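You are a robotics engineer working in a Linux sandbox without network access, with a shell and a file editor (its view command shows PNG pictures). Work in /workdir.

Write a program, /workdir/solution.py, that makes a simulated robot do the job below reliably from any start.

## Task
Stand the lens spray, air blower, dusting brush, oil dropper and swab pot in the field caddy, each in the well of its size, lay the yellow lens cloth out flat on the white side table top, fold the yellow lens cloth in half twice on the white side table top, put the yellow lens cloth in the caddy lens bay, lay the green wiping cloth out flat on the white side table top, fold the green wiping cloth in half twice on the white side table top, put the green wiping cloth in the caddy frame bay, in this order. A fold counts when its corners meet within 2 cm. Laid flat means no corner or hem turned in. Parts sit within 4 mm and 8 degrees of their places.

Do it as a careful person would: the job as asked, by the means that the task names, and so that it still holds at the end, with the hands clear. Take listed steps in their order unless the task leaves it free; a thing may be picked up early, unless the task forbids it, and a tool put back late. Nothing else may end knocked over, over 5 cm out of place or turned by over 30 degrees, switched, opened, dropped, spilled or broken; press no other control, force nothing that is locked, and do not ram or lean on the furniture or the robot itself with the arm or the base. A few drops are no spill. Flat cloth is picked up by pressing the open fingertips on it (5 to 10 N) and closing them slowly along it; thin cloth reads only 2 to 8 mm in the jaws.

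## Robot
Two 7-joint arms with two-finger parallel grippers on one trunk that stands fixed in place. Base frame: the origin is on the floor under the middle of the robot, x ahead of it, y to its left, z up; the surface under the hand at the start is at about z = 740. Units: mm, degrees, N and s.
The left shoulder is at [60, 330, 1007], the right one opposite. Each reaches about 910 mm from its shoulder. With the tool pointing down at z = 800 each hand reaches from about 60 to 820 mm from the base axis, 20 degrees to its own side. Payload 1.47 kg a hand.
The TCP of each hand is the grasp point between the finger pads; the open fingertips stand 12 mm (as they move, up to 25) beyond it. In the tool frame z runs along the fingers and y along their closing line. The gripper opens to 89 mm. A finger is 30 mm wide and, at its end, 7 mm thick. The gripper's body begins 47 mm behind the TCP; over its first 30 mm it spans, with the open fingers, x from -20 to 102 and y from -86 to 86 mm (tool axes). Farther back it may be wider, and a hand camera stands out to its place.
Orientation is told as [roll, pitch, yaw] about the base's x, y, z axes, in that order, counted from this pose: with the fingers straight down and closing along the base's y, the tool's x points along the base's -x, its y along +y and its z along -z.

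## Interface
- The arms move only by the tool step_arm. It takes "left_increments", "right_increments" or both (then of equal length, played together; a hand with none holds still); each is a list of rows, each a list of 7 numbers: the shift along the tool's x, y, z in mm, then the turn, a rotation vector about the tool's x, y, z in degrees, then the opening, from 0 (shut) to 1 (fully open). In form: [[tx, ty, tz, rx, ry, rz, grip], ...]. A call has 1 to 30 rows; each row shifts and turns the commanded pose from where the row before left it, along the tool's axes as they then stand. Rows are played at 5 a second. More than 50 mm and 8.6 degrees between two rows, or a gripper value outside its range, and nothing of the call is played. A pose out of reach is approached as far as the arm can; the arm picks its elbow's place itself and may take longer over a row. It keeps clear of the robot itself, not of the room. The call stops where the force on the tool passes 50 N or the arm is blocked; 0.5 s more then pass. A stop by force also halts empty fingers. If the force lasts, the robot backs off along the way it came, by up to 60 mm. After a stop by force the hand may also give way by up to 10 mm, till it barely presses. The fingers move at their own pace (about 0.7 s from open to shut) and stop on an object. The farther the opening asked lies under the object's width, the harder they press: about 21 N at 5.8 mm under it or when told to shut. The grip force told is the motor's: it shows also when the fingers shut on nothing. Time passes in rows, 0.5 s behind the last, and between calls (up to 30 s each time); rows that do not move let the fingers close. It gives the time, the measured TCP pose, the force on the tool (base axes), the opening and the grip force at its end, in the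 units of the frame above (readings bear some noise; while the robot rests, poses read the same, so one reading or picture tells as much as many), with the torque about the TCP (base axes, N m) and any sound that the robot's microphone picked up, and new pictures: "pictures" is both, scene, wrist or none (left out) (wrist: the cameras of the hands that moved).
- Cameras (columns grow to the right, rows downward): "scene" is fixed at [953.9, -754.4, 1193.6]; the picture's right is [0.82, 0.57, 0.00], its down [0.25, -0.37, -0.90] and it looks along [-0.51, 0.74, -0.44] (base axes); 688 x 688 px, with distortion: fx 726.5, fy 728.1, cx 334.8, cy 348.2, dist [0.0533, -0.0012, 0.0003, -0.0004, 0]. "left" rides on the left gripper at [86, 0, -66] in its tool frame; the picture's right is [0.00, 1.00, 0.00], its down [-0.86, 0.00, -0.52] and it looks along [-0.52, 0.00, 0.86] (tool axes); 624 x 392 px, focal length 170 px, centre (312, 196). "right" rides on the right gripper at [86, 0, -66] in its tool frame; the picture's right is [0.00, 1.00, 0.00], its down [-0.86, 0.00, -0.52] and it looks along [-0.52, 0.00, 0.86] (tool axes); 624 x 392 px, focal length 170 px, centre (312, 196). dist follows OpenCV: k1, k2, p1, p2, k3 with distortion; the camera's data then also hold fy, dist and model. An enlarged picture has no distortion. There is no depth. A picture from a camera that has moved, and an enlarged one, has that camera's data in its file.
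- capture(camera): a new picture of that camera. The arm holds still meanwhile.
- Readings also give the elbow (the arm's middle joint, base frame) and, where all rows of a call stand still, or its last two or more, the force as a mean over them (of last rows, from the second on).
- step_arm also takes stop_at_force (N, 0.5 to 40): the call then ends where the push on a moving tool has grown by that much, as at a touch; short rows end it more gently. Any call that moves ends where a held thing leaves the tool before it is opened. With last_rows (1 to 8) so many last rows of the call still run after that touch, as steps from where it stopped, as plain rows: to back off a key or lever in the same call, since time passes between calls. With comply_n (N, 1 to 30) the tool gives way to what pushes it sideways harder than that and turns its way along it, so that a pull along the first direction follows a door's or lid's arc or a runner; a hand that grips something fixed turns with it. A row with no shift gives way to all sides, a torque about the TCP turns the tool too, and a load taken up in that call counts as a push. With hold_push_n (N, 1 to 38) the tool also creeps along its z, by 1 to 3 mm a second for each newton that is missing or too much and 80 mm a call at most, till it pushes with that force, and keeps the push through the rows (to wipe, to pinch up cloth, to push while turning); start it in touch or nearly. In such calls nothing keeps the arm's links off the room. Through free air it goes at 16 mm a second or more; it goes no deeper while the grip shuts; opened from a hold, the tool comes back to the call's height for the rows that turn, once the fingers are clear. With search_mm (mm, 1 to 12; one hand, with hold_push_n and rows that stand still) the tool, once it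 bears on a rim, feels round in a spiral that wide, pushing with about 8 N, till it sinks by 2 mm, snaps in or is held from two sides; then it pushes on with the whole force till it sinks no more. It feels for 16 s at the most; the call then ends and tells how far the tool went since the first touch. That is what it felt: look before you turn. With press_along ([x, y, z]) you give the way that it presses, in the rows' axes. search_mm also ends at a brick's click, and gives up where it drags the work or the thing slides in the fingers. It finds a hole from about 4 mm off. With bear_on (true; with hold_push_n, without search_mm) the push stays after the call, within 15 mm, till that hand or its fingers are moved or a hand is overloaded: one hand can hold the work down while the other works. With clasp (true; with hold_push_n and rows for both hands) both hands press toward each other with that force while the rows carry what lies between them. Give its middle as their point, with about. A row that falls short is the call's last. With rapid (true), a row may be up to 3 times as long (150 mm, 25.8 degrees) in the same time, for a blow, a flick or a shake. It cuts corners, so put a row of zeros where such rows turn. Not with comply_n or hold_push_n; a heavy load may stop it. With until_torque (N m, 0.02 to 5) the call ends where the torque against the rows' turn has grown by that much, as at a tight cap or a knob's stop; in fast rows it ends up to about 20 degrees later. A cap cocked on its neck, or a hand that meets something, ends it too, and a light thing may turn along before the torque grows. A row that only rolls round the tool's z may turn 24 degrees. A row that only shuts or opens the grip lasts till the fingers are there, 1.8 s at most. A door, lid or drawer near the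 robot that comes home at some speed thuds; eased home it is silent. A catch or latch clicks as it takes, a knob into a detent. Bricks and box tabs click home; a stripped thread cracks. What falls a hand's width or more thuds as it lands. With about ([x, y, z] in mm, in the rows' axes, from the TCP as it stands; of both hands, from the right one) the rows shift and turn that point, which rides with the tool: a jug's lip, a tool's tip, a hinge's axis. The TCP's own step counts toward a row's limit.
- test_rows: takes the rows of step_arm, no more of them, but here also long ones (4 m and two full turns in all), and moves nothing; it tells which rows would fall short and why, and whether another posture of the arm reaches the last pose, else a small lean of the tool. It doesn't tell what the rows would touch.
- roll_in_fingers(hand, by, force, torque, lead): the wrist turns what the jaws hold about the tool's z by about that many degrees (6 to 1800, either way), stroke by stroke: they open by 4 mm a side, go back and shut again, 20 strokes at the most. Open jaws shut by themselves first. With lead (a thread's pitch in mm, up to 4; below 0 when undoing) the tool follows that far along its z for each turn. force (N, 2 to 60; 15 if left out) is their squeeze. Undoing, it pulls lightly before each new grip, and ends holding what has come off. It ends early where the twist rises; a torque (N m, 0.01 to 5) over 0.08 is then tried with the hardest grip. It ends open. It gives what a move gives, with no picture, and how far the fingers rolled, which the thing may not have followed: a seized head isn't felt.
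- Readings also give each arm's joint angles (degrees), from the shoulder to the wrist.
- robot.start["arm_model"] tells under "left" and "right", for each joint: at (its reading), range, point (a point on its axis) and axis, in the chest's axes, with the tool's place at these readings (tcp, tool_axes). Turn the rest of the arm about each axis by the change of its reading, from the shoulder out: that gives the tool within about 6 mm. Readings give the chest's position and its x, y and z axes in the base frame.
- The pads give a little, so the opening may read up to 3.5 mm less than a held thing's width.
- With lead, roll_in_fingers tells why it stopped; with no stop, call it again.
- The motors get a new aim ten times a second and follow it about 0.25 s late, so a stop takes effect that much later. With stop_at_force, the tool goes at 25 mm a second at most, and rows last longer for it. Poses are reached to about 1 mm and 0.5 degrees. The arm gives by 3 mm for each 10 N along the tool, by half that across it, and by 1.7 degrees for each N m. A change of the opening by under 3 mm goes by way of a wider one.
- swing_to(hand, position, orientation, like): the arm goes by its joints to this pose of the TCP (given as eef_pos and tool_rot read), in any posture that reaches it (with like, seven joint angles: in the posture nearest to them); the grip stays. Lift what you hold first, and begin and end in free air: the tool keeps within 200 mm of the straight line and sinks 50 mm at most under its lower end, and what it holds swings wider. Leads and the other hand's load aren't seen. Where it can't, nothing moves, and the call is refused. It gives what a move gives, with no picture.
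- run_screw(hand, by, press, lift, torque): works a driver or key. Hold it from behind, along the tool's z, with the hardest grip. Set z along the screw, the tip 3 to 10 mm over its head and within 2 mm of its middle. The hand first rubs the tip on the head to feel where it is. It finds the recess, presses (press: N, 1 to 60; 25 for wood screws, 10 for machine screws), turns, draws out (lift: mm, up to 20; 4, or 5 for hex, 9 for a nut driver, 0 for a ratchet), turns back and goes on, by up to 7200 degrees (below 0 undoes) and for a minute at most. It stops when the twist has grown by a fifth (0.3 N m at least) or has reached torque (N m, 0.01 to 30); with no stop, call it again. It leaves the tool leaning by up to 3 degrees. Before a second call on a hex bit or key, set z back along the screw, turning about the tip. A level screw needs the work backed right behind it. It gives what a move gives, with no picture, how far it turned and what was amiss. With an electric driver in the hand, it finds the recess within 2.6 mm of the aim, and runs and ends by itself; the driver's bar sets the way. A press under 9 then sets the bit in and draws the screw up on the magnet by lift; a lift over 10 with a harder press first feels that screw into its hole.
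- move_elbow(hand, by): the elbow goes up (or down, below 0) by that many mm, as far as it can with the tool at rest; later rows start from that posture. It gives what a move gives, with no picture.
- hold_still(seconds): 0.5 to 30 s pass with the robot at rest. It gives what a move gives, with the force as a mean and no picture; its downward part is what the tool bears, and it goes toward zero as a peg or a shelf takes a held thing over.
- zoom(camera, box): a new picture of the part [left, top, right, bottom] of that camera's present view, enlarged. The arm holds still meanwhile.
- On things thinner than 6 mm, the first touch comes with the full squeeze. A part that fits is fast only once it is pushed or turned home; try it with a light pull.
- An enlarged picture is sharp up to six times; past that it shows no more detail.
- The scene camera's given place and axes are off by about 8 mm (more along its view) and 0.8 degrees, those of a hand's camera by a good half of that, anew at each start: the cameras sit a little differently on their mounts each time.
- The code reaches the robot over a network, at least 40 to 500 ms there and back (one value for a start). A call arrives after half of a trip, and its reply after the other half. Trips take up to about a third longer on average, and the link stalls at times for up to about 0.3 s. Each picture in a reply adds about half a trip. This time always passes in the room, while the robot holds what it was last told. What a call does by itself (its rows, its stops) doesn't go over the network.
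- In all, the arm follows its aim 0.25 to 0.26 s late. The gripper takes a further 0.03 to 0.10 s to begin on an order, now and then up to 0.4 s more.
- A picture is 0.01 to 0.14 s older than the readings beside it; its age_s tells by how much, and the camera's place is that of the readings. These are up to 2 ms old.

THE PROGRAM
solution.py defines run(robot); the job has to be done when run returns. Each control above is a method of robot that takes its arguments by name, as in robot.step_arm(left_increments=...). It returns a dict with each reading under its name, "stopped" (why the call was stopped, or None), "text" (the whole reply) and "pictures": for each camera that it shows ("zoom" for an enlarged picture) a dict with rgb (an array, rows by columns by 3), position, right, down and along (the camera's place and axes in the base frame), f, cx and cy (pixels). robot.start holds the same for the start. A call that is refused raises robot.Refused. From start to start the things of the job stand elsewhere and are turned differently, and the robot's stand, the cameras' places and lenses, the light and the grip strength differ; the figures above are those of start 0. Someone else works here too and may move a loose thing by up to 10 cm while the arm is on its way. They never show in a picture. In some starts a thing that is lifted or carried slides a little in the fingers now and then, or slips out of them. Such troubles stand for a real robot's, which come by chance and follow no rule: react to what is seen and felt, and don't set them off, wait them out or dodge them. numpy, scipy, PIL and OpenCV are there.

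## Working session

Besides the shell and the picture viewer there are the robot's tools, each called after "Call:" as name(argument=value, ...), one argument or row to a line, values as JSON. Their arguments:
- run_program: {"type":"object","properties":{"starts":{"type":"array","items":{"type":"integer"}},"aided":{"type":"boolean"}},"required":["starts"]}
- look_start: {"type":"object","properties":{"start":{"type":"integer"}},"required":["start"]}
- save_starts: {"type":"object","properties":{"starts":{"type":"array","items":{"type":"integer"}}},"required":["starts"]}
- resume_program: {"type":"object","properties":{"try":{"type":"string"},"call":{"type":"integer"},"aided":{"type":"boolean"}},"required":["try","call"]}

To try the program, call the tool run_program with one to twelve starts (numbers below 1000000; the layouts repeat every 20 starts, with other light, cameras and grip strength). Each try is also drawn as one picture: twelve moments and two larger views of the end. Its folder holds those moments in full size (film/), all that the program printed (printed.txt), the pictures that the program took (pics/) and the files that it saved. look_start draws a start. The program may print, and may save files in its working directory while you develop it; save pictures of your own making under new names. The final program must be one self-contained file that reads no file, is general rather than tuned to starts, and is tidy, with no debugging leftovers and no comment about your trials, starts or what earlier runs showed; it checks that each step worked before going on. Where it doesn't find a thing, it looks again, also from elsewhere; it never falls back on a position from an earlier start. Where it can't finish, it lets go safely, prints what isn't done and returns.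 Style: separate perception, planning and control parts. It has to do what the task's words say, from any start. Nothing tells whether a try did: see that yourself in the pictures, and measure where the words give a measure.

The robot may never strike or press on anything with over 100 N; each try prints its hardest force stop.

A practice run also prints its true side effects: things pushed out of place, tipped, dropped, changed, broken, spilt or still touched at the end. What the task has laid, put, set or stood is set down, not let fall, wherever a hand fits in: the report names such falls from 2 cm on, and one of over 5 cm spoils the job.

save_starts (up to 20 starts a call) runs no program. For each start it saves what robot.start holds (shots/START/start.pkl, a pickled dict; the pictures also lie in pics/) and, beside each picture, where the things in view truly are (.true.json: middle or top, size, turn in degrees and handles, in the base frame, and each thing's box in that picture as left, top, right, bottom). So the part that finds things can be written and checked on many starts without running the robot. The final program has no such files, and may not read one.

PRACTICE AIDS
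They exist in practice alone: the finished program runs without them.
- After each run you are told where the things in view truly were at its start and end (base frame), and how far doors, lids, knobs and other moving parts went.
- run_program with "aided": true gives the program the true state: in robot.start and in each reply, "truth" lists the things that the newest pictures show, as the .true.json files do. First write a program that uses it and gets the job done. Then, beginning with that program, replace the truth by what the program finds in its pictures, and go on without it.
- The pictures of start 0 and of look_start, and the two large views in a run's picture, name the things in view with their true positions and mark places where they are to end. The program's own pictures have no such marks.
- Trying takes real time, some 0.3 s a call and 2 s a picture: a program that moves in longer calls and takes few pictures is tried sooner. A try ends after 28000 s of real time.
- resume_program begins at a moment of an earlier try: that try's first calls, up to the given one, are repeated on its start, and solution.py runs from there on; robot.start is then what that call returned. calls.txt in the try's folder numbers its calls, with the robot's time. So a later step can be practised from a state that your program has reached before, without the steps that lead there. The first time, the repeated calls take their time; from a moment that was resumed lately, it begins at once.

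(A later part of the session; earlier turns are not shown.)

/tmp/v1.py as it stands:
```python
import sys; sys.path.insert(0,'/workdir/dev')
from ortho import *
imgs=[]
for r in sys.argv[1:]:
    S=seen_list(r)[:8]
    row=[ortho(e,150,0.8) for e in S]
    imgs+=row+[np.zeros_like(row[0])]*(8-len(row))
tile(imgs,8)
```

```bash
cd /workdir && grep -v '^\s*$' runs/051_start150/printed.txt | grep -E 'SEEN|pair|single|span|hangs|STEP|not pinched|STOP' | cut -c1-200 | head -70
```

```text
[85 t154 r156] SEEN yellow 16559 [115.1,211.1] [22.9,10.8,1.4,9.4] open 0.27 top 782.0 [[290,397,741],[341,370,741],[447,266,741],[305,364,760]] 
[85 t154 r156]   single left [444.6,266.6]
[97 t178 r201] SEEN yellow 19847 [121.9,261.9] [32.3,0.0,39.4,25.0] open 0.32 top 781.0 [[464,229,741],[519,142,741],[607,8,749],[468,133,757]] 
[97 t178 r201]   single left [466.0,226.9]
[107 t200 r247] SEEN yellow 24810 [129.5,293.2] [40.9,28.5,1.5,6.9] open 0.39 top 768.0 [[551,55,764],[465,53,758],[438,286,742],[460,203,743]] 
[107 t200 r247]   pair [440.0,286.1] [468.0,49.1] -0.10 best -0.10 h 6.74 (0 0)
[115 t219 r289]   span 141.04 199.10 -5.00 [700.0,126.1] (2.00 2.10)
[116 t219 r290]   hangs [[65,-18,-175],[-3,-122,-18],[2,94,-59],[-3,69,-27]]
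[122 t230 r310] SEEN yellow 31968 [215.8,258.5] [75.1,49.4,6.7,0.0] open 0.51 top 774.0 [[542,117,758],[333,-2,742],[315,238,746],[320,198,745]] 
[122 t230 r310]   pair [316.0,238.1] [335.0,0.1] -1.00 best -1.00 h 4.56 (0 0)
[129 t248 r353]   span 150.99 195.61 -3.57 [700.0,126.1] (1.20 2.40)
[130 t248 r354]   hangs [[56,-30,-166],[15,-108,-44],[36,89,-88],[-2,98,-31]]
[136 t259 r377] SEEN yellow 29298 [208.8,217.0] [37.3,0.0,10.2,30.9] open 0.47 top 780.0 [[534,106,749],[338,9,741],[449,201,741],[330,230,741]] 
[136 t259 r377]   pair [533.0,105.1] [340.0,11.1] -0.72 best -0.72 h -64.03 (10 -10)
[147 t278 r416]   span 128.23 152.90 66.17 [255.0,126.1] (1.80 1.90)
[148 t278 r417]   hangs [[-1,79,-40],[9,-97,-49],[-20,-121,-219],[-12,90,-229]]
[157 t293 r440] SEEN yellow 55337 [238.1,249.8] [5.2,5.8,13.9,11.3] open 0.86 top 759.0 [[641,198,741],[655,-1,741],[427,-12,748],[405,220,742]] 
[157 t293 r441]   pair [407.0,218.1] [429.0,-12.9] 0.60 best 0.60 h 5.44 (0 0)
[163 t307 r467]   span 149.40 176.70 -5.53 [700.0,126.1] (1.80 2.00)
[164 t307 r468]   hangs [[12,95,-214],[29,-117,-210],[4,-99,-36],[-3,96,-37]]
[170 t318 r489] SEEN yellow 60555 [249.0,254.0] [5.1,10.5,9.5,4.5] open 0.94 top 751.0 [[578,250,741],[580,13,741],[334,10,741],[334,244,741]] 
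[177 t358 r578]   hangs [[254,296,-160],[277,228,-159],[261,230,-121],[127,272,-160]]
[182 t369 r602] SEEN yellow 31289 [127.7,253.3] [8.3,2.1,2.1,8.8] open 0.48 top 757.0 [[433,247,748],[432,5,741],[426,7,741],[428,243,748]] PAIRS 6
[182 t369 r602] STEP halve True True
[195 t409 r686] SEEN yellow 16652 [132.2,132.9] [4.7,4.3,7.0,13.5] open 0.27 top 756.0 [[515,154,747],[513,155,741],[502,154,741],[499,155,745]] SP 16/16
[195 t409 r686] STEP quarter True True
[203 t429 r711] SEEN yellow 15919 [129.1,130.3] [5.2,4.2,3.4,1.7] open 0.26 top 761.0 [[511,150,751],[512,151,743],[507,151,741],[511,149,759]] SP 5/19
[203 t429 r711] STEP even_corners True True
[216 t463 r798] SEEN yellow 15113 [130.7,134.0] [2.1,13.3,0.0,3.4] open 0.22 top 776.0 [[395,-176,765],[392,-168,747],[394,-167,747],[392,-174,768]] SP 9/22
[216 t463 r798] STEP put_in_bay True False
[216 t463 r798]   single left [277.8,-189.3]
[234 t498 r900] SEEN yellow 21069 [134.1,203.1] [4.9,16.8,35.3,0.0] open 0.33 top 773.0 [[557,115,750],[443,196,747],[463,196,753],[531,96,760]] PAIRS 34
[234 t498 r900]   single left [397.5,88.2]
[253 t532 r972] SEEN yellow 27097 [126.3,243.9] [9.8,0.0,34.0,5.8] open 0.42 top 769.0 [[445,153,752],[538,75,744],[498,-36,748],[435,192,741]] 
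[253 t532 r972]   single left [540.2,227.8]
[266 t557 r1038] SEEN yellow 24694 [126.3,233.4] [10.2,0.0,23.5,7.7] open 0.39 top 773.0 [[497,2,743],[475,189,741],[470,187,741],[503,-27,755]] PAIRS 32
[266 t557 r1038]   single left [571.8,206.1]
[278 t582 r1095] SEEN yellow 24811 [132.5,257.9] [25.2,19.4,28.4,25.6] open 0.39 top 772.0 [[425,155,748],[535,-23,752],[486,-22,746],[450,221,741]] 
[278 t582 r1095]   pair [451.1,218.8] [488.1,-20.2] -0.42 best -0.42 h 8.80 (0 0)
[284 t598 r1130]   span 140.85 151.11 -12.13 [700.0,126.1] (2.10 2.40)
[285 t598 r1131]   hangs [[-12,-18,-163],[21,-119,-34],[7,-83,-51],[0,83,-51]]
[291 t609 r1156] SEEN yellow 26330 [139.7,233.1] [0.0,9.9,18.1,11.0] open 0.42 top 781.0 [[422,70,746],[382,59,741],[327,11,742],[350,245,741]] 
[291 t609 r1156]   pair [352.0,242.1] [329.0,13.1] -1.27 best -1.27 h -5.74 (0 0)
[298 t627 r1193]   span 131.01 149.70 5.08 [700.0,126.1] (2.00 2.00)
[299 t627 r1194]   hangs [[6,82,-183],[39,-89,-209],[10,-76,-51],[-2,96,-40]]
[304 t637 r1217] SEEN yellow 54117 [230.8,252.6] [11.2,4.5,5.5,7.6] open 0.83 top 762.0 [[547,232,741],[578,38,741],[333,12,741],[332,240,741]] 
[304 t637 r1217]   pair [550.0,254.1] [577.0,40.1] 0.34 best 0.34 h 7.19 (0 0)
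[316 t658 r1260]   span 129.02 138.50 -6.05 [255.0,126.1] (1.80 1.80)
[317 t658 r1262]   hangs [[7,65,-55],[12,-88,-42],[-43,-104,-236],[-18,96,-225]]
[325 t673 r1293] SEEN yellow 58880 [246.5,251.4] [10.0,2.7,5.7,16.6] open 0.91 top 753.0 [[646,241,741],[657,15,741],[416,-5,743],[408,239,741]] 
[325 t673 r1293]   pair [410.0,236.1] [417.0,-2.9] 1.12 best 1.12 h 1.68 (0 0)
[331 t688 r1320]   span 154.24 151.50 -2.42 [700.0,126.1] (1.90 2.10)
[332 t688 r1321]   hangs [[20,97,-221],[32,-123,-208],[9,-91,-49],[0,85,-49]]
[338 t699 r1339] SEEN yellow 57752 [246.3,251.7] [0.0,4.7,8.3,6.6] open 0.9 top 755.0 [[581,242,742],[571,2,741],[328,13,741],[341,241,741]] 
```

```bash
cd /workdir && python3 /tmp/v1.py 051_start141 051_start144 051_start145 051_start146 051_start147 051_start149
```

```text
(no output)
```

View /workdir/viz/s0.png

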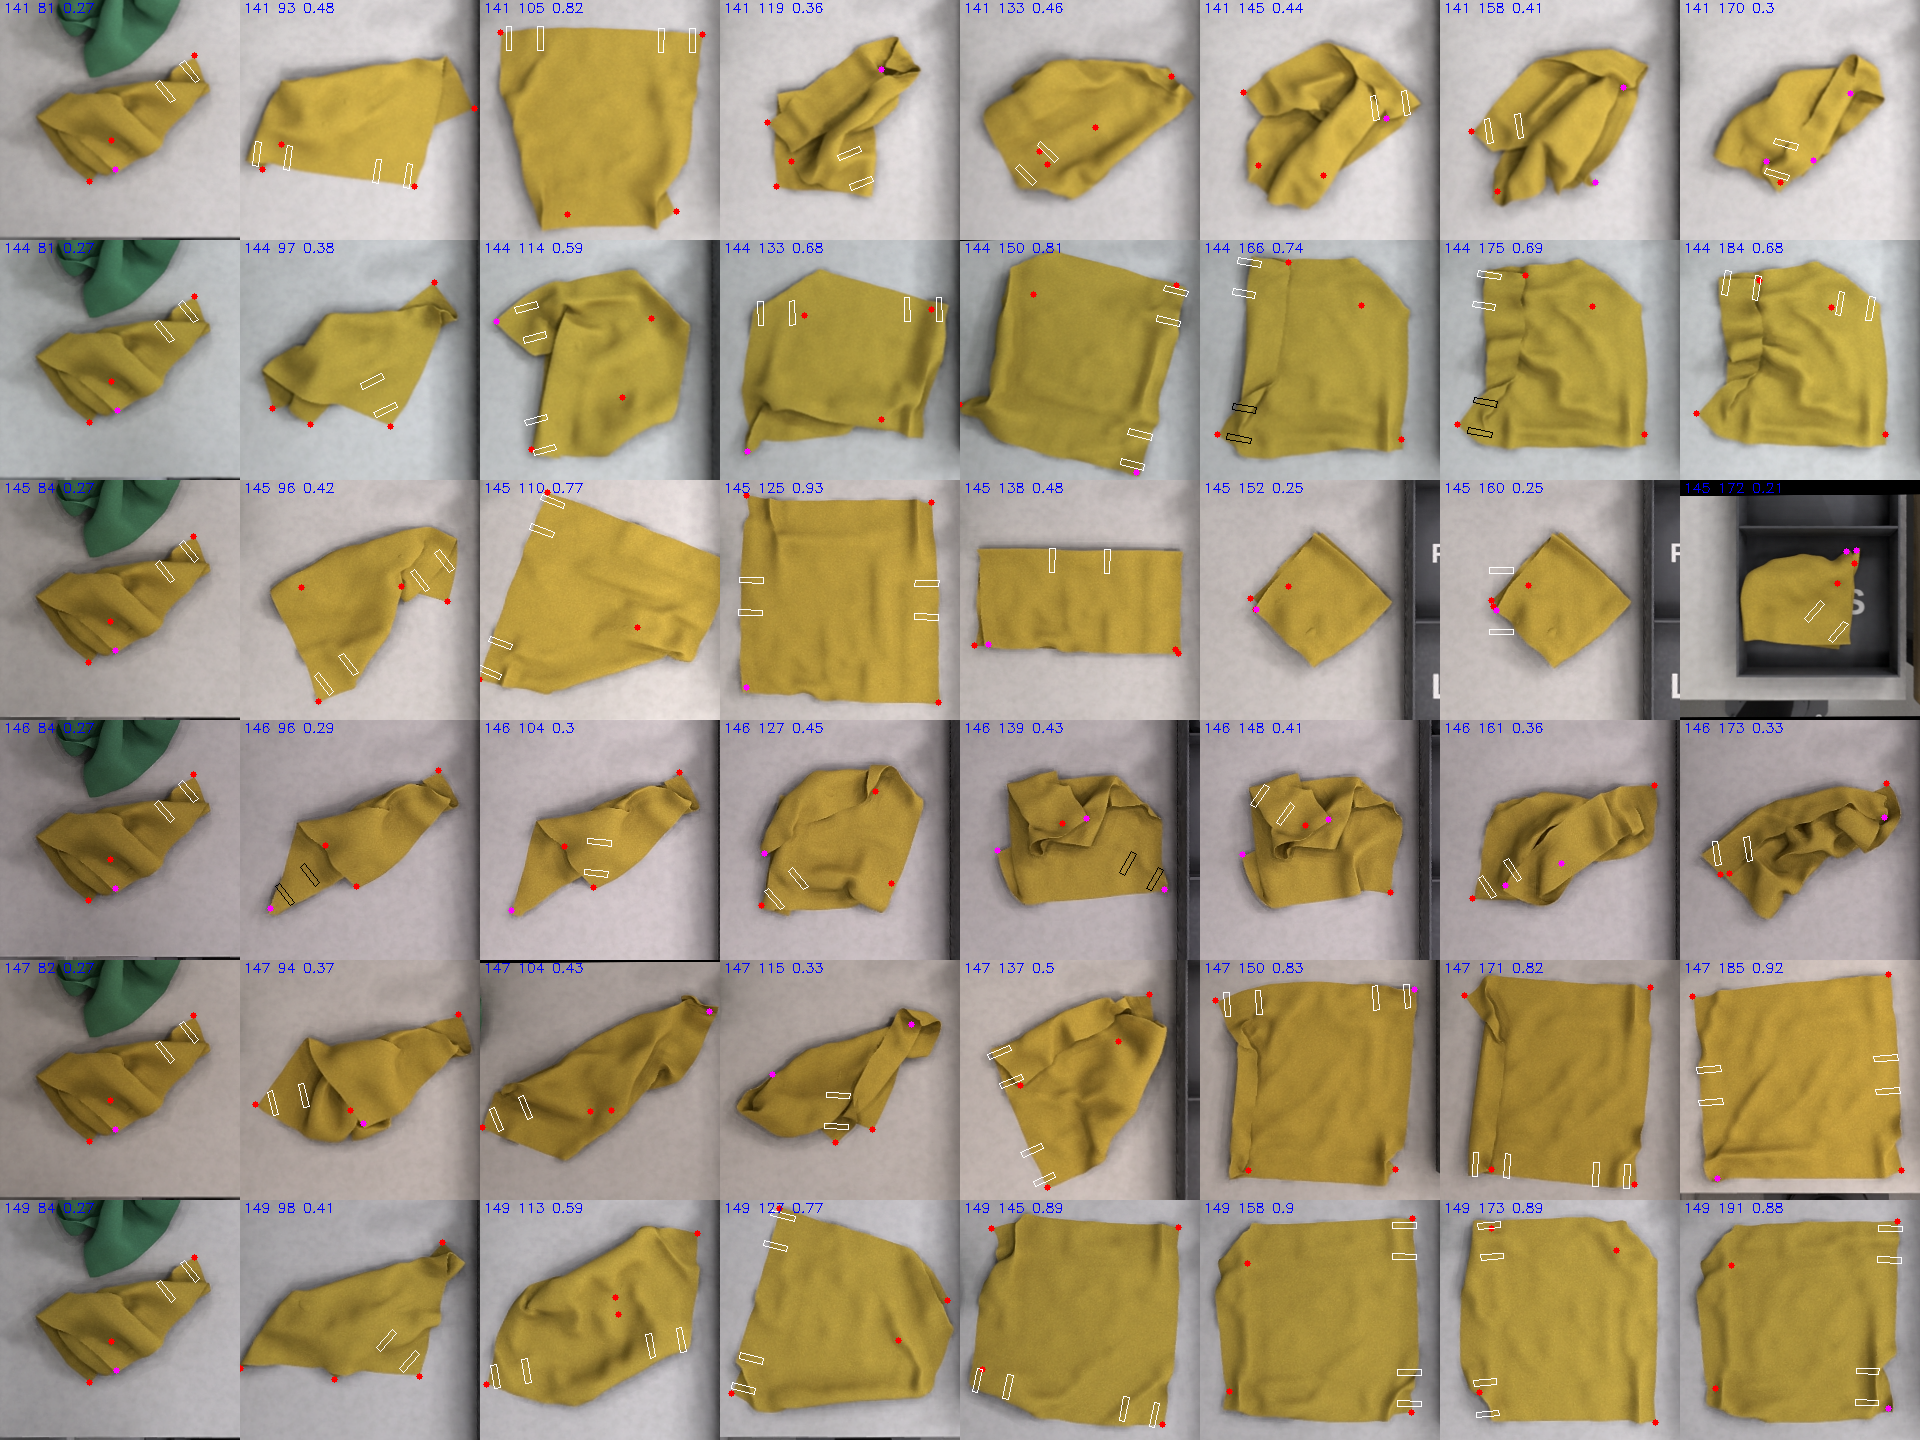

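```bash
cd /workdir && for s in 149 140 151; do echo == $s; grep -v '^\s*$' runs/051_start$s/printed.txt | grep -E 'SEEN|pair|span|hangs' | tail -22 | cut -c1-170 | sed 's/^\[[^]]*\]//'; done
```

```text
== 149
   hangs [[28,-84,-80],[1,106,-43],[55,47,-215],[3,-153,-120]]
 SEEN yellow 49801 [248.9,250.5] [42.3,13.1,0.0,12.5] open 0.77 top 759.0 [[392,-2,741],[326,207,741],[558,147,742],[442,-63,741]] 
   pair [328.0,204.2] [558.0,145.2] -0.92 best -0.92 h 75.61 (0 0)
   span 153.54 157.10 -77.86 [255.0,75.2] (2.10 1.70)
   hangs [[8,111,-220],[8,93,-50],[5,-86,-38],[-25,-91,-231]]
 SEEN yellow 58091 [251.6,253.8] [3.4,1.5,10.7,5.2] open 0.89 top 760.0 [[468,210,741],[645,199,741],[646,-35,742],[399,-15,742]] 
   pair [450.0,225.2] [401.0,-11.8] -0.39 best -0.39 h -11.68 (0 0)
   span 157.97 166.70 11.32 [700.0,75.2] (2.50 2.00)
   hangs [[15,92,-35],[13,127,-200],[69,-90,-242],[10,-101,-44]]
 SEEN yellow 58060 [251.0,251.1] [3.6,11.8,2.3,25.3] open 0.9 top 754.0 [[357,181,741],[517,158,741],[573,-48,742],[331,-47,741]] 
   pair [335.0,-44.8] [571.0,-47.8] -0.82 best -0.82 h 89.27 (-10 0)
   span 157.11 162.91 -90.77 [700.0,75.2] (2.30 2.20)
   hangs [[20,77,-226],[10,-109,-208],[0,-93,-36],[20,89,-42]]
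 SEEN yellow 57539 [244.3,254.3] [0.0,24.7,0.0,25.7] open 0.89 top 760.0 [[578,166,741],[550,9,741],[336,-39,741],[373,180,741]] 
   pair [588.0,186.2] [340.0,165.2] -0.54 best -0.54 h -85.16 (20 -20)
   span 167.54 167.60 87.67 [700.0,75.2] (2.40 1.80)
   hangs [[5,86,-31],[2,75,-200],[0,-135,-172],[-13,-92,-42]]
 SEEN yellow 56810 [249.0,251.0] [5.4,1.1,20.7,7.8] open 0.88 top 756.0 [[346,184,741],[500,164,741],[555,-44,741],[321,-33,755]] 
   pair [555.0,-40.8] [322.0,-35.8] -0.52 best -0.52 h -91.23 (0 -20)
   span 152.67 170.90 97.11 [255.0,75.2] (1.90 1.60)
   hangs [[-9,-97,-213],[-8,96,-223],[6,98,-33],[30,-99,-16]]
 SEEN yellow 58239 [248.1,252.8] [24.5,6.2,0.0,5.5] open 0.9 top 758.0 [[449,-45,741],[442,113,742],[644,192,741],[676,-41,752]] 
== 140
   hangs [[64,101,-222],[13,79,-54],[5,-83,-46],[46,-58,-198]]
 SEEN green 58834 [251.3,253.9] [27.9,13.3,25.1,3.0] open 0.9 top 759.0 [[582,215,741],[371,167,741],[344,-23,742],[552,2,758]] 
   pair [581.0,212.8] [588.0,-1.2] -2.12 best -2.12 h 1.87 (0 0)
   span 145.58 153.50 2.87 [255.0,75.8] (2.30 1.80)
   hangs [[9,84,-38],[1,75,-212],[-47,-111,-233],[-17,-80,-22]]
 SEEN green 60013 [256.5,256.6] [28.4,4.7,16.9,4.3] open 0.93 top 756.0 [[644,184,741],[432,130,741],[417,-82,747],[625,-22,754]] 
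   pair [642.0,181.8] [433.0,168.8] -3.12 best -1.34 h -86.44 (10 -20)
   span 142.49 155.30 84.81 [700.0,75.8] (1.70 2.50)
   hangs [[-14,82,-41],[32,-82,-33],[74,-130,-207],[55,60,-209]]
 SEEN green 58009 [251.6,252.4] [1.9,23.6,0.0,24.5] open 0.89 top 762.0 [[334,168,741],[383,-16,745],[589,-60,747],[549,161,762]] 
   pair [343.0,-16.2] [590.0,-59.2] -2.01 best -2.01 h 80.12 (0 0)
   span 167.93 176.90 -79.85 [700.0,75.8] (2.30 2.50)
   hangs [[5,160,-152],[-20,71,-40],[3,-98,-39],[59,-50,-200]]
 SEEN green 57419 [251.8,255.8] [18.4,5.4,22.5,2.2] open 0.88 top 763.0 [[518,251,743],[343,156,742],[349,-48,741],[557,36,763]] 
   pair [518.0,250.8] [308.0,155.8] -2.03 best -2.03 h -65.66 (0 -20)
   span 138.32 155.30 63.69 [700.0,75.8] (2.40 2.00)
   hangs [[-4,86,-38],[10,-82,-28],[6,-122,-187],[67,53,-199]]
 SEEN green 54762 [244.8,254.5] [9.6,15.8,20.2,0.0] open 0.84 top 767.0 [[344,182,741],[359,-16,745],[506,-62,741],[554,120,763]] 
   pair [346.0,180.8] [322.0,-22.2] -3.61 best -3.61 h -6.74 (0 0)
   span 129.12 141.30 -1.11 [700.0,75.8] (2.80 2.30)
   hangs [[5,87,-39],[11,-63,-46],[18,-129,-180],[56,50,-196]]
 SEEN green 53936 [237.6,252.0] [6.7,1.2,20.8,3.2] open 0.83 top 765.0 [[347,184,748],[365,-8,744],[557,-55,741],[550,133,764]] 
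== 151
   pair [537.0,179.2] [578.0,-32.8] -1.79 best -1.79 h 10.95 (0 0)
 SEEN green 45883 [230.0,251.7] [15.9,46.5,9.5,3.7] open 0.7 top 771.0 [[548,139,741],[357,138,742],[412,60,741],[588,-39,741]] 
   pair [549.1,162.9] [586.1,-37.1] -3.24 best -3.24 h 10.48 (0 0)
   span 120.60 141.00 -9.35 [255.0,76.2] (2.00 2.40)
   hangs [[0,77,-60],[-26,106,-208],[3,-103,-216],[12,-74,-41]]
 SEEN green 50669 [234.7,252.3] [24.1,18.8,8.6,4.2] open 0.78 top 768.0 [[642,153,741],[449,168,742],[486,-3,745],[656,-25,741]] 
   pair [648.0,177.2] [654.0,-22.8] -3.28 best -3.28 h 1.72 (0 0)
   span 116.41 152.91 -0.74 [255.0,76.2] (2.90 2.20)
   hangs [[-4,79,-25],[-13,100,-218],[-22,-127,-214],[11,-80,-39]]
 SEEN green 58715 [251.0,253.0] [2.1,5.7,0.0,25.0] open 0.9 top 759.0 [[643,163,742],[452,177,742],[407,-42,741],[652,-27,741]] 
   pair [443.0,210.2] [408.0,-39.8] -0.32 best -0.32 h -7.97 (0 0)
   span 168.07 176.00 6.77 [700.0,76.2] (2.40 2.50)
   hangs [[12,97,-188],[-3,72,-43],[3,-94,-39],[29,-88,-220]]
 SEEN green 59053 [246.4,255.6] [18.1,4.6,3.2,0.0] open 0.91 top 759.0 [[548,180,742],[344,155,741],[332,-46,742],[582,-16,741]] 
   pair [552.0,203.2] [580.0,-13.8] -0.14 best -0.14 h 7.35 (0 0)
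   span 135.50 152.20 -6.23 [255.0,76.2] (2.30 2.40)
   hangs [[-5,70,-46],[-7,113,-213],[-7,-105,-239],[13,-86,-37]]
 SEEN green 58152 [248.7,256.2] [28.2,4.4,0.0,10.1] open 0.9 top 760.0 [[634,149,741],[438,168,741],[401,-40,741],[655,-28,741]] 
   pair [402.0,-37.8] [654.0,-25.8] 0.10 best 0.10 h 92.73 (-10 0)
   span 168.21 177.80 -93.99 [700.0,76.2] (2.30 2.30)
   hangs [[2,-126,-207],[5,76,-209],[6,91,-39],[-2,-98,-40]]
 SEEN green 61481 [255.2,256.1] [0.0,6.3,24.6,7.1] open 0.95 top 754.0 [[578,-60,741],[558,150,742],[344,195,743],[331,-43,741]] 
```

```bash
cd /workdir && cat src/f_arms.py; sed -n 1,161p src/a_common.py
```

```text
# ======================================================================================
# Control: the arms
# ======================================================================================

ROW_SHIFT, ROW_TURN, ROWS_A_CALL = 48.0, 8.3, 30
LEFT_LEAN = (22.0, 56.0)  # keeps the left elbow away from the wall beside the table


class Arms:
    """Moves the hands from Pose to Pose and takes their cameras' pictures."""

    def __init__(self, robot):
        self.robot, self.reply = robot, robot.start
        self.models = {hand: ArmModel(robot.start, hand) for hand in HANDS}
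        self.mounts = {hand: np.zeros(6) for hand in HANDS}
        self.gap = {hand: FULL_GAP for hand in HANDS}
        self.aim, self.pose = {}, {}
        for hand in HANDS:
            self._take_reading(hand)

    def _take_reading(self, hand):
        """Goes on from where the hand is measured to be. The wrist joint tells the heading's lap."""
        pos, axes = self.aim[hand] = read_pose(self.reply, hand)
        wrist = self.joints(hand)[6] * (1 if hand == "left" else -1)
        about = bearing(pos - SHOULDER[hand]) + wrist
        heading, dip, roll = Rotation.from_matrix(axes).as_euler("ZYX", degrees=True)
        self.pose[hand] = Pose(pos, about + wrap(heading - about), -dip, wrap(roll - 180.0))

    def _follow_reading(self, hand):
        """Keeps the believed command near the readings, so that small misses don't add up."""
        (pos, axes), (read_pos, read_axes) = self.aim[hand], read_pose(self.reply, hand)
        turn = Rotation.from_matrix(axes.T @ read_axes).as_rotvec()
        if length(read_pos - pos) > 8.0 or length(turn) > np.radians(3.0):
            self._take_reading(hand)
        else:
            self.aim[hand] = (pos + 0.25 * (read_pos - pos),
                              axes @ Rotation.from_rotvec(0.25 * turn).as_matrix())

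    def position(self, hand):
        return np.array(self.reply[hand + "_eef_pos"], float)

    def lifted(self, hand, z):
        """The hand's present pose, raised to this height if it is lower."""
        return raised(self.pose[hand], max(self.pose[hand].pos[2], z))

    def force(self, hand):
        return np.array(self.reply[hand + "_force"], float)

    def joints(self, hand):
        return np.array(self.reply[hand + "_joint angles"], float)

    def opening(self, hand):
        return float(self.reply[hand + "_finger_gap"])

    def play(self, tracks, **options):
        """Plays equally long lists of (Pose, gap), one for each hand. Gives the reason of a stop, if any."""
        stride = 3.0 if options.get("rapid") else 1.0
        while any(tracks.values()):
            count, rows = ROWS_A_CALL, {}
            if "left" in tracks:
                kept = self._mind_left_elbow([pose for pose, _ in tracks["left"][:count]])
                count = count if options.get("rapid") else kept
            for hand, track in tracks.items():
                pos, axes = self.aim[hand]
                rows[hand + "_increments"] = []
                for pose, gap in track[:count]:
                    shift = axes.T @ (pose.pos - pos)
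                    turn = Rotation.from_matrix(axes.T @ tool_axes(*pose[1:]))
                    turn = turn.as_rotvec(degrees=True)
                    shift *= min(1.0, stride * ROW_SHIFT / max(length(shift), 1e-9))
                    turn *= min(1.0, stride * ROW_TURN / max(length(turn), 1e-9))
                    rows[hand + "_increments"].append(np.r_[shift, turn, gap / FULL_GAP].tolist())
                    pos = pos + axes @ shift
                    axes = axes @ Rotation.from_rotvec(turn, degrees=True).as_matrix()
                self.aim[hand], self.pose[hand], self.gap[hand] = (pos, axes), pose, gap
            self.reply = self.robot.step_arm(**rows, **options)
            fell_short = re.search(r"out of reach.*?row (\d+)", self.reply["text"])
            count = int(fell_short[1]) if fell_short else count
            for hand in tracks:
                if self.reply["stopped"] or fell_short or "hold_push_n" in options:
                    self._take_reading(hand)
                else:
                    self._follow_reading(hand)
            if self.reply["stopped"]:
                return self.reply["stopped"]
            tracks = {hand: track[count:] for hand, track in tracks.items()}
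        return None

    def follow(self, routes, gap=None, step=44.0, eased=False, rest=0, **options):
        """Takes each hand through its list of poses, in step with the other one."""
        keys = np.array([[np.hstack(pose) for pose in (self.pose[hand], *route)]
                         for hand, route in routes.items()])
        legs = np.diff(keys, axis=1)
        effort = np.maximum(length(legs[..., :3]) / step, length(legs[..., 3:]) / 7.8).max(axis=0)
        if eased:
            marks = np.r_[0.0, np.cumsum(effort + 1e-6)]
            count = int(np.ceil(marks[-1] * np.pi / 2))
            times = marks[-1] * (1 - np.cos(np.pi * np.arange(1, count + 1) / count)) / 2
        else:
            marks = np.r_[0.0, np.cumsum(np.maximum(np.ceil(effort), 1))]
            times = np.arange(1, marks[-1] + 1)
        times = np.r_[times, [marks[-1]] * rest]
        tracks = {}
        for hand, key in zip(routes, keys):
            states = np.array([np.interp(times, marks, column) for column in key.T]).T
            opening = self.gap[hand] if gap is None else gap
            tracks[hand] = [(Pose(state[:3], *state[3:]), opening) for state in states]
        return self.play(tracks, **options)

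    def go(self, hand, *poses, **options):
        return self.follow({hand: poses}, **options)

    def set_gaps(self, hands, gap, rows=1, **options):
        """Opens or shuts the fingers evenly over so many rows."""
        return self.play({hand: [(self.pose[hand], float(value))
                                 for value in np.linspace(self.gap[hand], gap, rows + 1)[1:]]
                          for hand in hands}, **options)

    def reached(self, hand, pose, within=6.0):
        return length(self.position(hand) - pose.pos) < within

    def _mind_left_elbow(self, poses):
        """Sets the left elbow so that it keeps its lean; gives for how many of these poses it will."""
        low, high = LEFT_LEAN
        for may_set in (True, False):
            leans = self.models["left"].leans_along(self.joints("left"), poses)
            strays = (leans < min(low, leans[0] - 3)) | (leans > max(high, leans[0] + 3))
            if not strays.any():
                return len(poses)
            if may_set:
                self.lean_elbow("left", np.clip(leans[0] + (low + high - leans.min() - leans.max()) / 2,
                                                low + 3, high - 3))
        return max(int(strays.argmax()) - 1, 2)

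    def lean_elbow(self, hand, goal):
        model, angles = self.models[hand], self.joints(hand)
        overturned = hand == "left" and angles[1] > 0 and angles[0] > 0
        if overturned:
            angles = wrap(angles * (1, -1, 1, 1, 1, 1, 1) + (180, 0, 180, 0, 0, 0, 0))
        lean, wanted = model.lean(angles), model.with_lean(angles, goal)
        if lean < 10 or overturned: note('  lean', hand, lean, goal, model.lean(wanted), overturned)
        if lean < 10 or overturned:
            self._swing(hand, wanted)
        elif abs(lean - model.lean(wanted)) > 4:
            elbows = [model.links(each)[0][3] for each in (angles, wanted)]
            self.reply = self.robot.move_elbow(hand=hand, by=float(elbows[1][2] - elbows[0][2]))

    def untwist_right_arm(self):
        """Brings the right arm back to its plain posture if it has begun to wind up. Needs free air."""
        angles, pose = self.joints("right"), self.pose["right"]
        ahead = bearing(pose.pos - SHOULDER["right"])
        if abs(self.models["right"].lean(angles)) > 12 or max(abs(angles[2]), abs(angles[4])) > 70:
            note('  untwist', angles)
            self._swing("right", np.array([ahead, 0, 0, 120, 0, 70, ahead - pose.heading]))

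    def _swing(self, hand, like):
        try:
            self.reply = self.robot.swing_to(hand=hand, position=self.reply[hand + "_eef_pos"],
                                             orientation=self.reply[hand + "_tool_rot"],
                                             like=like.tolist())
        except self.robot.Refused:
            return
        self._take_reading(hand)

    def views(self):
        """The hand pictures that came with the last reply."""
        return [View(picture, hand, self.reply, self.mounts)
                for hand, picture in self.reply["pictures"].items() if hand in HANDS]

    def look(self, hand, points=None):
        """A new picture of a hand's camera, enlarged to frame the points if any are given."""
        if points is None:
            picture = self.robot.capture(camera=hand)["pictures"][hand]
        else:
            box = framing_box(*read_pose(self.reply, hand), points)
            picture = self.robot.zoom(camera=hand, box=box)["pictures"]["zoom"]
        return View(picture, hand, self.reply, self.mounts)


"""Packs the field caddy: five tools into their wells, two cloths laid flat, folded and stowed.

The file has four parts: what is known beforehand, perception, planning and control. The job
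itself, which strings them together, comes last. Units are mm, degrees, N and s, in the base frame.
"""
import functools
import itertools
import re
from collections import namedtuple

import cv2
import numpy as np
from scipy import ndimage
from scipy.optimize import least_squares, minimize
from scipy.spatial.transform import Rotation

# ======================================================================================
# Known shapes and small helpers
# ======================================================================================

HANDS = ("left", "right")
SHOULDER = {"left": np.array([60.0, 330.0, 1007.0]), "right": np.array([60.0, -330.0, 1007.0])}
FULL_GAP = 89.0
UP = np.array([0.0, 0.0, 1.0])
TOOL_AT_ZERO = np.diag([-1.0, 1.0, -1.0])

# The hand cameras, in tool axes.
CAMERA_PLACE = np.array([86.0, 0.0, -66.0])
CAMERA_AXES = np.array([[0.0, 1.0, 0.0], [-0.856, 0.0, -0.518], [-0.518, 0.0, 0.856]]).T
CAMERA_FOCAL, PICTURE_SIZE = 170.0, np.array([624.0, 392.0])

TABLE_Z = 740.0
TABLE_SIZE = np.array([570.0, 763.0])

# The caddy, in its own frame: x along it toward the wells, heights over the table.
CADDY_SIZE = np.array([456.0, 182.0])
CADDY_FLOOR, CADDY_RIM, CADDY_WALL = 4.0, 30.0, 34.0
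BAY_SIZE = np.array([162.0, 176.0])

# profile: (height, radius) from the foot up; paint: (up to this height, colour);
# well: its middle in the caddy; hold: height of the TCP and how far it stays behind the axis;
# width: between the jaws; balance: the height at which it is taken when it has fallen over.
Tool = namedtuple("Tool", "name profile paint well well_radius hold width balance")
TOOLS = (
    Tool("lens spray", ((0, 16), (67, 16), (75, 9.5), (85, 9.5), (85.1, 6.5), (99, 6.5)),
         ((28, "white"), (58, "sky"), (99, "white")), (128.0, 0.0), 17.0, (62.0, 8.0), 32.0, 45.0),
    Tool("air blower", ((0, 19), (28, 19), (44, 22), (56, 22), (70, 17), (78, 6), (118, 2)),
         ((78, "red"), (118, "dark")), (192.0, 43.0), 20.0, (62.0, 8.0), 44.0, 48.0),
    Tool("dusting brush", ((0, 12), (58, 12), (82, 14.5), (88, 10), (90, 4)),
         ((46, "tan"), (58, "white"), (90, "dark")), (128.0, 60.0), 13.0, (59.0, 14.0), 24.0, 40.0),
    Tool("oil dropper", ((0, 8), (42, 8), (45, 5), (54, 5), (54.1, 2.5), (64, 1.6)),
         ((45, "orange"), (64, "dark")), (128.0, -60.0), 9.0, (58.0, 3.0), 16.0, 34.0),
    Tool("swab pot", ((0, 24), (68, 24), (68.1, 25), (80, 25)),
         ((68, "blue"), (80, "white")), (192.0, -43.0), 25.0, (75.0, 5.0), 50.0, 45.0),
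)

# bay: its middle in the caddy.
Cloth = namedtuple("Cloth", "name colour bay")
CLOTHS = (Cloth("yellow lens cloth", "yellow", (-144.0, 0.0)),
          Cloth("green wiping cloth", "green", (21.0, 0.0)))
CLOTH_SIDE = 253.0

# A hand's pose: the TCP, the bearing of its camera side, the fingers' lean toward that side, and
# their lean to the left of it.
Pose = namedtuple("Pose", "pos heading tilt roll", defaults=(0.0,))


class Trouble(Exception):
    """A step cannot be finished."""


def pose_at(xy, z, *angles):
    return Pose(at_height(xy, z), *(float(angle) for angle in (*angles, 0, 0)[:3]))


def raised(pose, z):
    return pose_at(pose.pos, z, *pose[1:])


def shifted_by(pose, shift):
    return pose_at(pose.pos[:2] + shift, pose.pos[2], *pose[1:])


def wrap(angle):
    return (angle + 180.0) % 360.0 - 180.0


def toward(angle):
    return np.array([np.cos(np.radians(angle)), np.sin(np.radians(angle))])


def bearing(vector):
    return float(np.degrees(np.arctan2(vector[1], vector[0])))


def turned(angle):
    """The matrix of a turn in the table's plane."""
    c, s = toward(angle)
    return np.array([[c, -s], [s, c]])


def length(vector):
    return np.linalg.norm(vector, axis=-1)


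def unit(vector):
    return vector / np.maximum(length(vector), 1e-9)[..., None]


def at_height(xy, z):
    xy = np.asarray(xy, float)[..., :2]
    return np.concatenate([xy, np.full(xy.shape[:-1] + (1,), float(z))], axis=-1)


def box_corners(size):
    return np.array([[1, 1], [-1, 1], [-1, -1], [1, -1]]) * np.asarray(size, float) / 2


def tool_axes(heading, tilt, roll=0.0):
    return Rotation.from_euler("ZYX", [heading, -tilt, 180.0 + roll], degrees=True).as_matrix()


def read_pose(reply, hand):
    """The measured TCP and tool axes of a hand."""
    spin = Rotation.from_euler("xyz", reply[hand + "_tool_rot"], degrees=True).as_matrix()
    return np.array(reply[hand + "_eef_pos"], float), spin @ TOOL_AT_ZERO


def fingertip(gap):
    """How far the fingertips stand beyond the TCP at this opening."""
    return float(np.sqrt(55.0 ** 2 - (gap / 2 - 9.0) ** 2) - 30.0)


def gripper_boxes(gap):
    """The gripper as boxes (low corner, high corner) in tool axes; the first four are fingers."""
    half, tip = gap / 2, fingertip(gap)
    boxes = []
    for x, y0, y1, z0, z1 in ((15, half, half + 7, tip - 10, tip),
                              (16, half, half + 14, tip - 42, tip - 10),
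                              (16, half - 3, half + 34, tip - 72, tip - 40),
                              (8, 0, half + 42, -100, tip - 60)):
        boxes += [((-x, y0, z0), (x, y1, z1)), ((-x, -y1, z0), (x, -y0, z1))]
    boxes += [((-22, -54, -80), (22, 54, -47)), ((-38, -54, -150), (38, 54, -80)),
              ((-60, -22, -122), (-30, 22, -78)), ((70, -16, -100), (108, 16, -62)),
              ((-45, -45, -260), (45, 45, -150))]
    return np.array(boxes, float)


class Frame:
    """A place and turn in the table's plane."""

    def __init__(self, origin, angle):
        self.origin, self.angle = np.array(origin, float), float(angle)

    def to_base(self, local):
        return self.origin + np.asarray(local, float) @ turned(self.angle).T

    def to_local(self, xy):
        return (np.asarray(xy, float)[..., :2] - self.origin) @ turned(self.angle)
```

```bash
cd /workdir && cat dev/lab.py; sed -n 1,45p dev/exp.py; cat dev/show.py dev/last.py; grep -n "def cloth_outline" -A42 src/g_tools.py; grep -n "def arms_apart" -A22 src/e_plan.py; grep -n "def reach_margin" -A22 src/e_plan.py;  grep -n "def easy_heading" -A10 src/e_plan.py
```

```text
from exp import *
def hang(w,outline):
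    arms, poses = w.arms, w.held(HANDS)
    left, right = (poses[hand].pos[:2] for hand in HANDS)
    middle, turn = (left + right) / 2, wrap(90 - bearing(left - right))
    way = np.array([-np.sign((turned(turn) @ (outline.middle - middle))[0]), 0.0])
    start, end = plan_lane_run(w.scene, way); mid=start+150*way
    w.move(carried(poses, (middle + outline.middle) / 2, 880, 0.2 * turn),
              carried(poses, middle + 0.7 * (mid - middle), 1020, 0.7 * turn),
              carried(poses, mid, 1040, turn), rest=2)
    taut = carried(poses, mid, 1040, turn, max(270, length(left - right)))
    arms.follow({hand: [pose] for hand, pose in taut.items()}, step=3, stop_at_force=2.0)
    span = length((arms.position("left") - arms.position("right"))[:2]) - 6
    note('  span', length(left - right), span, turn, way)
    start,end=(p+(0, max(span / 2 - 120, 0)) for p in (start,end))
    def at(s,z,sp=span): return carried(poses,start+s*way,z,turn,sp)
    w.place, w.trailing = end - 115 * way, -way
    return at,span
def dash(w,at,rows,sp):
    K=[at(s,z,sp) for s,z in rows]; t=w.arms.reply['t']
    r=w.arms.play({h:[(k[h],0.) for k in K] for h in HANDS},rapid=True); note('  dash',w.arms.reply['t']-t,len(rows),r,[w.arms.opening(h) for h in HANDS])
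def pinch_tips(w,o,a,b):
    left,right=sorted((np.array(a[:2],float),np.array(b[:2],float)),key=lambda p:-p[1]); heading = wrap(bearing(left - right) - 90); margin=9 if o.area > 0.43 * CLOTH_SIDE ** 2 else 13
    P={"left": pinch_near("left", o, left, heading - 90, heading, margin, w.scene),"right": pinch_near("right", o, right, heading + 90, heading, margin, w.scene)}
    return all(P.values()) and w.pinch(P)
from rs import *
import glob
def variant(base,V):
    n=max(int(d.split('/')[-1][:3]) for d in glob.glob('/workdir/runs/[0-9]*'))
    return V[min(n-base,len(V)-1)]
def look_t(arms,c,label,hand='right'):
    arms.look(hand); note(label,'sp %.0f/%.0f'%(spread(c),spread(c,3)),true_state(c))
def iron(w,o,hand='right',push=8):
    arms=w.arms; b=o.box[np.argsort(o.box[:,0])][2:]; b=b[np.argsort(b[:,1])]; u=unit(b[1]-b[0]); inw=turned(90)@u
    for s in np.linspace(22,length(b[1]-b[0])-22,6):
        p=pose_at(b[0]+s*u+8*inw,PINCH_Z+20,bearing(u))
        arms.go(hand,raised(p,max(arms.pose[hand].pos[2],800)) if s>23 else raised(p,900),p,gap=0.)
        arms.go(hand,raised(p,762),stop_at_force=push); arms.go(hand,raised(p,800))
def quarter(w,c,o,gap=40.,inset=16,tilt=45,skew=0,push=8,log=True,slow=1.,early=0):
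    arms=w.arms; m=o.edge_middles(); f=m[m[:,0].argmax()]; inw=unit(o.box.mean(0)-f)
    if not w.pinch({'right':Pinch(pose_at(f+inset*inw,PINCH_Z+(gap>50)*3,bearing(-inw)),gap,np.zeros(2))},push=push): return
    pose=arms.pose['right']; run=[p._replace(tilt=tilt,heading=90+skew,pos=p.pos+(0,0,0)) for p in plan_quarter_run(w.scene)]
    if early: w.glide(*[pose_at(pose.pos[:2]+d*inw,768+h,pose.heading,min(t,early)) for d,h,t in ((0,15,12),(8,45,32),(30,85,55),(55,125,70),(65,172,70))],run[0],rest=1)
    else: w.glide(pose_at(pose.pos[:2]+10*inw,850,pose.heading,.3*tilt),pose_at(pose.pos[:2]+40*inw,940,.7*pose.heading+.3*(90+skew),.8*tilt),run[0],rest=1,step=44*slow)
    if log: look_t(arms,c,'hang')
    w.glide(*run[1:],step=35*slow)
    w.release(['right'],20.); w.place=run[-1].pos[:2]-(64,0); o=w.look(c); note('RESULT %.0f/%.0f'%(spread(c),spread(c,3))); return o
def leaned(pose,way,ang):
    """fingers trail behind a hand that moves along way"""
    R=Rotation.from_rotvec(np.radians(ang)*np.r_[toward(way+90),0]).as_matrix()@tool_axes(*pose[1:])
    h,d,r=Rotation.from_matrix(R).as_euler('ZYX',degrees=True)
    return Pose(pose.pos,pose.heading+wrap(h-pose.heading),-d,wrap(r-180))
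def quarter2(w,c,o,gap=62.,inset=16,tilt=52,early=70,lean=0,st=((245,935),(220,905),(135,865),(30,788),(0,774)),head=90):
    arms=w.arms; m=o.edge_middles(); f=m[m[:,0].argmax()]; inw=unit(o.box.mean(0)-f)
    if not w.pinch({'right':Pinch(pose_at(f+inset*inw,PINCH_Z+2,bearing(-inw)),gap,np.zeros(2))},push=8): return
    pose=arms.pose['right']; end=plan_quarter_run(w.scene)[-1].pos[:2]+(-5,0)
    run=[leaned(pose_at(end-(b,0),z+lean*.3*(z<780),head,tilt),0,lean*k) for (b,z),k in zip(st,(0,.2,.6,1,1))]
    w.glide(*[pose_at(pose.pos[:2]+d*inw,768+h,pose.heading,min(t,early)) for d,h,t in ((0,15,12),(8,45,32),(30,85,55),(55,125,70),(65,172,70))],run[0],rest=1)
    look_t(arms,c,'hang'); w.glide(*run[1:],step=35)
    w.release(['right'],20.); w.place=end-(64,0); o=w.look(c); note('RESULT %.0f/%.0f'%(spread(c),spread(c,3))); return o
def jog(w,c,o,depth=20,to=24,gap=80.):
    arms=w.arms; i=o.box[:,0].argmin(); u=unit(o.box[i-2]-o.box[i]); tip=tc(c)[:,:2].mean(0); P=tip+(depth-15)*u
    w.lookout.free_hand('right'); p=pose_at(P,800,bearing(u)); arms.go('right',raised(p,900),p,gap=gap); arms.go('right',raised(p,750),stop_at_force=2)
    z0=arms.position('right')[2]+fingertip(0)-fingertip(gap)-fingertip(0)+1.0
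    arms.play({'right':[(raised(p,z0+fingertip(g)),g) for g in [*np.linspace(gap,to,8),to,to,*np.linspace(to,gap,4)]]})
    arms.go('right',raised(p,850)); o=w.look(c); note('JOG %.0f/%.0f'%(spread(c),spread(c,3))); return o
def flank(w,c,o,side=-1,inner=34,gap=50,roll=1.5,push=5,way=180):
    arms=w.arms; i=o.box[:,0].argmax(); j=max(((i+1)%4,(i-1)%4),key=lambda k:side*o.box[k][1]); e=(o.box[i]+o.box[j])/2; u=unit(o.box.mean(0)-e)
    near=o.rim[abs((o.rim-e)@turned(90)@u)<15]; e=e+u*((near-e)@u).min()
    H=easy_heading('right',e,bearing(u)+90,180)
import sys,glob; sys.path.insert(0,'/workdir/dev')
from sheet import sheet
import os
run=sys.argv[1]; cols=int(sys.argv[2]) if len(sys.argv)>2 else 4; sc=float(sys.argv[3]) if len(sys.argv)>3 else .6
run=glob.glob(f'/workdir/runs/{run}*')[0]
f=sorted(glob.glob(f'{run}/pics/*.png'))
if len(sys.argv)>4: f=eval('f['+sys.argv[4]+']')
sheet(f,'/workdir/viz/s0.png',cols,sc,labels=[os.path.basename(x)[:-4] for x in f]); print(len(f))
import sys,glob,os; sys.path.insert(0,'/workdir/dev')
from sheet import sheet
n=int(sys.argv[1]); f=[x for r in sys.argv[2:] for x in sorted(glob.glob(f'/workdir/runs/{r}*/pics/*zoom.png'))[-n:]]
sheet(f,'/workdir/viz/s0.png',4,.55,labels=[x.split('/')[3][:3]+' '+os.path.basename(x)[:3] for x in f])
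124:    def cloth_outline(self, cloth, place):
125-        """Looks at a cloth from straight above, beginning where it is believed to be."""
126-        arms, scene, best = self.arms, self.scene, None
127-        for count in range(4):
128-            by_caddy = scene.caddy.to_local(place)[1] < CADDY_SIZE[1] / 2
129-            hand, other = HANDS[::-1] if by_caddy else HANDS
130-            pose = viewing_pose(place, 290 if by_caddy else 370, 0, 10)
131-            pose.pos[1] = min(pose.pos[1], scene.table.origin[1] + TABLE_SIZE[1] / 2 - 120)
132-            while reach_margin(hand, pose) < 10 and pose.pos[0] > 400:
133-                pose.pos[0] -= 20
134-            self.visit(None, "none", **{hand: pose, other: PARK[other]})
135-            frame = place + box_corners((260 if by_caddy else 360) + 80 * count)
136-            view = arms.look(hand, at_height(frame, TABLE_Z))
137-            outline, whole = find_outline(view, cloth, scene.table,
138-                                          at_height(place, TABLE_Z + 2 + CADDY_FLOOR * by_caddy))
139-            if outline is not None and whole and length(outline.middle - place) < 70:
140-                return outline
141-            best = outline or best
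142-            place = self.find_cloth(cloth)[0] if outline is None else outline.middle
143-        if best is None:
144-            raise Trouble(f"the {cloth.name} was not found")
145-        return best
146-
147-    def circle_round(self, spot):
148-        """Enlarged pictures of a spot from three sides."""
149-        hand = "left" if spot[1] > 0 and length((spot - SHOULDER["right"])[:2]) > 720 else "right"
150-        ahead, views = bearing(spot - SHOULDER[hand]), []
151-        self.free_hand(hand)
152-        for turn in (180, -70, 70):
153-            pose = viewing_pose(spot[:2] + 85 * toward(ahead + turn), 295, ahead)
154-            pose.pos[1] = min(pose.pos[1], PARK["left"].pos[1])
155-            while reach_margin(hand, pose) < 10 and length(pose.pos[:2]) > 500:
156-                pose.pos[:2] -= 20 * toward(ahead)
157-            self.visit(FULL_GAP, "none", **{hand: pose})
158-            views.append(self.arms.look(hand, spot + at_height(box_corners(180), 0)))
159-        return views
160-
161-
162-class ToolWork:
163-    """Stands the tools in their wells. The left hand helps only where the right one can't reach."""
164-
165-    def __init__(self, arms, lookout):
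166-        self.arms, self.lookout, self.scene = arms, lookout, lookout.scene
84:def arms_apart(poses):
85-    """Whether the two arms keep clear of each other. The elbows' places are less sure than the hands'."""
86-    left, right = (np.column_stack([arm_line(hand, poses[hand]), radii])
87-                   for hand, radii in (("left", (110, 62, 58, 63)), ("right", (80, 62, 58, 63))))
88-    left, right = (np.linspace(line[:-1], line[1:], 12).reshape(-1, 4) for line in (left, right))
89-    return bool((length(left[:, None, :3] - right[:, :3]) > left[:, None, 3] + right[:, 3]).all())
90-
91-
92-def easy_heading(hand, xy, heading, period=360.0):
93-    """The lap of this heading that twists the wrist least."""
94-    ahead = bearing(np.asarray(xy)[:2] - SHOULDER[hand][:2])
95-    return ahead + (heading - ahead + period / 2) % period - period / 2
96-
97-
98-class ArmModel:
99-    """An arm's joints. Its lean is the angle by which the elbow is swung from straight up to the right."""
100-
101-    def __init__(self, start, hand):
102-        self.joints, self.chest = start["arm_model"][hand], np.array(start["chest position"], float)
103-
104-    def links(self, angles):
105-        """A point on each joint's axis, the axes, the TCP and the tool's axes."""
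106-        joints, points, axes = self.joints, np.zeros((7, 3)), np.zeros((7, 3))
60:def reach_margin(hand, pose):
61-    """How much farther (mm) the arm could stretch in this pose; below 0 it falls short."""
62-    fingers = tool_axes(*pose[1:])[:, 2]
63-    wrist = pose.pos - 247.0 * fingers - SHOULDER[hand]
64-    along = wrist @ fingers
65-    stretch = np.hypot(along, length(wrist - along * fingers) - 76.0)
66-    twist = 155.0 - abs(pose.heading - bearing(wrist))
67-    least = 195.0 if hand == "left" else 160.0
68-    return float(min(640.0 - stretch, stretch - least, 4 * twist, length(wrist[:2]) - 170.0))
69-
70-
71-def arm_line(hand, pose):
72-    """The elbow, the wrist, the top of the hand and the TCP, with the elbow at its usual lean."""
73-    fingers, lean = tool_axes(*pose[1:])[:, 2], toward(35.0 if hand == "left" else 0.0)
74-    wrist = top = pose.pos - 247.0 * fingers
75-    for _ in range(3):
76-        way, span = unit(wrist - SHOULDER[hand]), min(length(wrist - SHOULDER[hand]), 645.0)
77-        along, right = (span ** 2 + 298.0 ** 2 - 351.0 ** 2) / (2 * span), unit(np.cross(way, UP))
78-        elbow = (SHOULDER[hand] + along * way
79-                 + np.sqrt(298.0 ** 2 - along ** 2) * (lean @ [np.cross(right, way), right]))
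80-        wrist = top + 76.0 * unit(np.cross(fingers, np.cross(elbow - top, fingers)))
81-    return np.array([elbow, wrist, top, pose.pos])
82-
92:def easy_heading(hand, xy, heading, period=360.0):
93-    """The lap of this heading that twists the wrist least."""
94-    ahead = bearing(np.asarray(xy)[:2] - SHOULDER[hand][:2])
95-    return ahead + (heading - ahead + period / 2) % period - period / 2
96-
97-
98-class ArmModel:
99-    """An arm's joints. Its lean is the angle by which the elbow is swung from straight up to the right."""
100-
101-    def __init__(self, start, hand):
102-        self.joints, self.chest = start["arm_model"][hand], np.array(start["chest position"], float)
```

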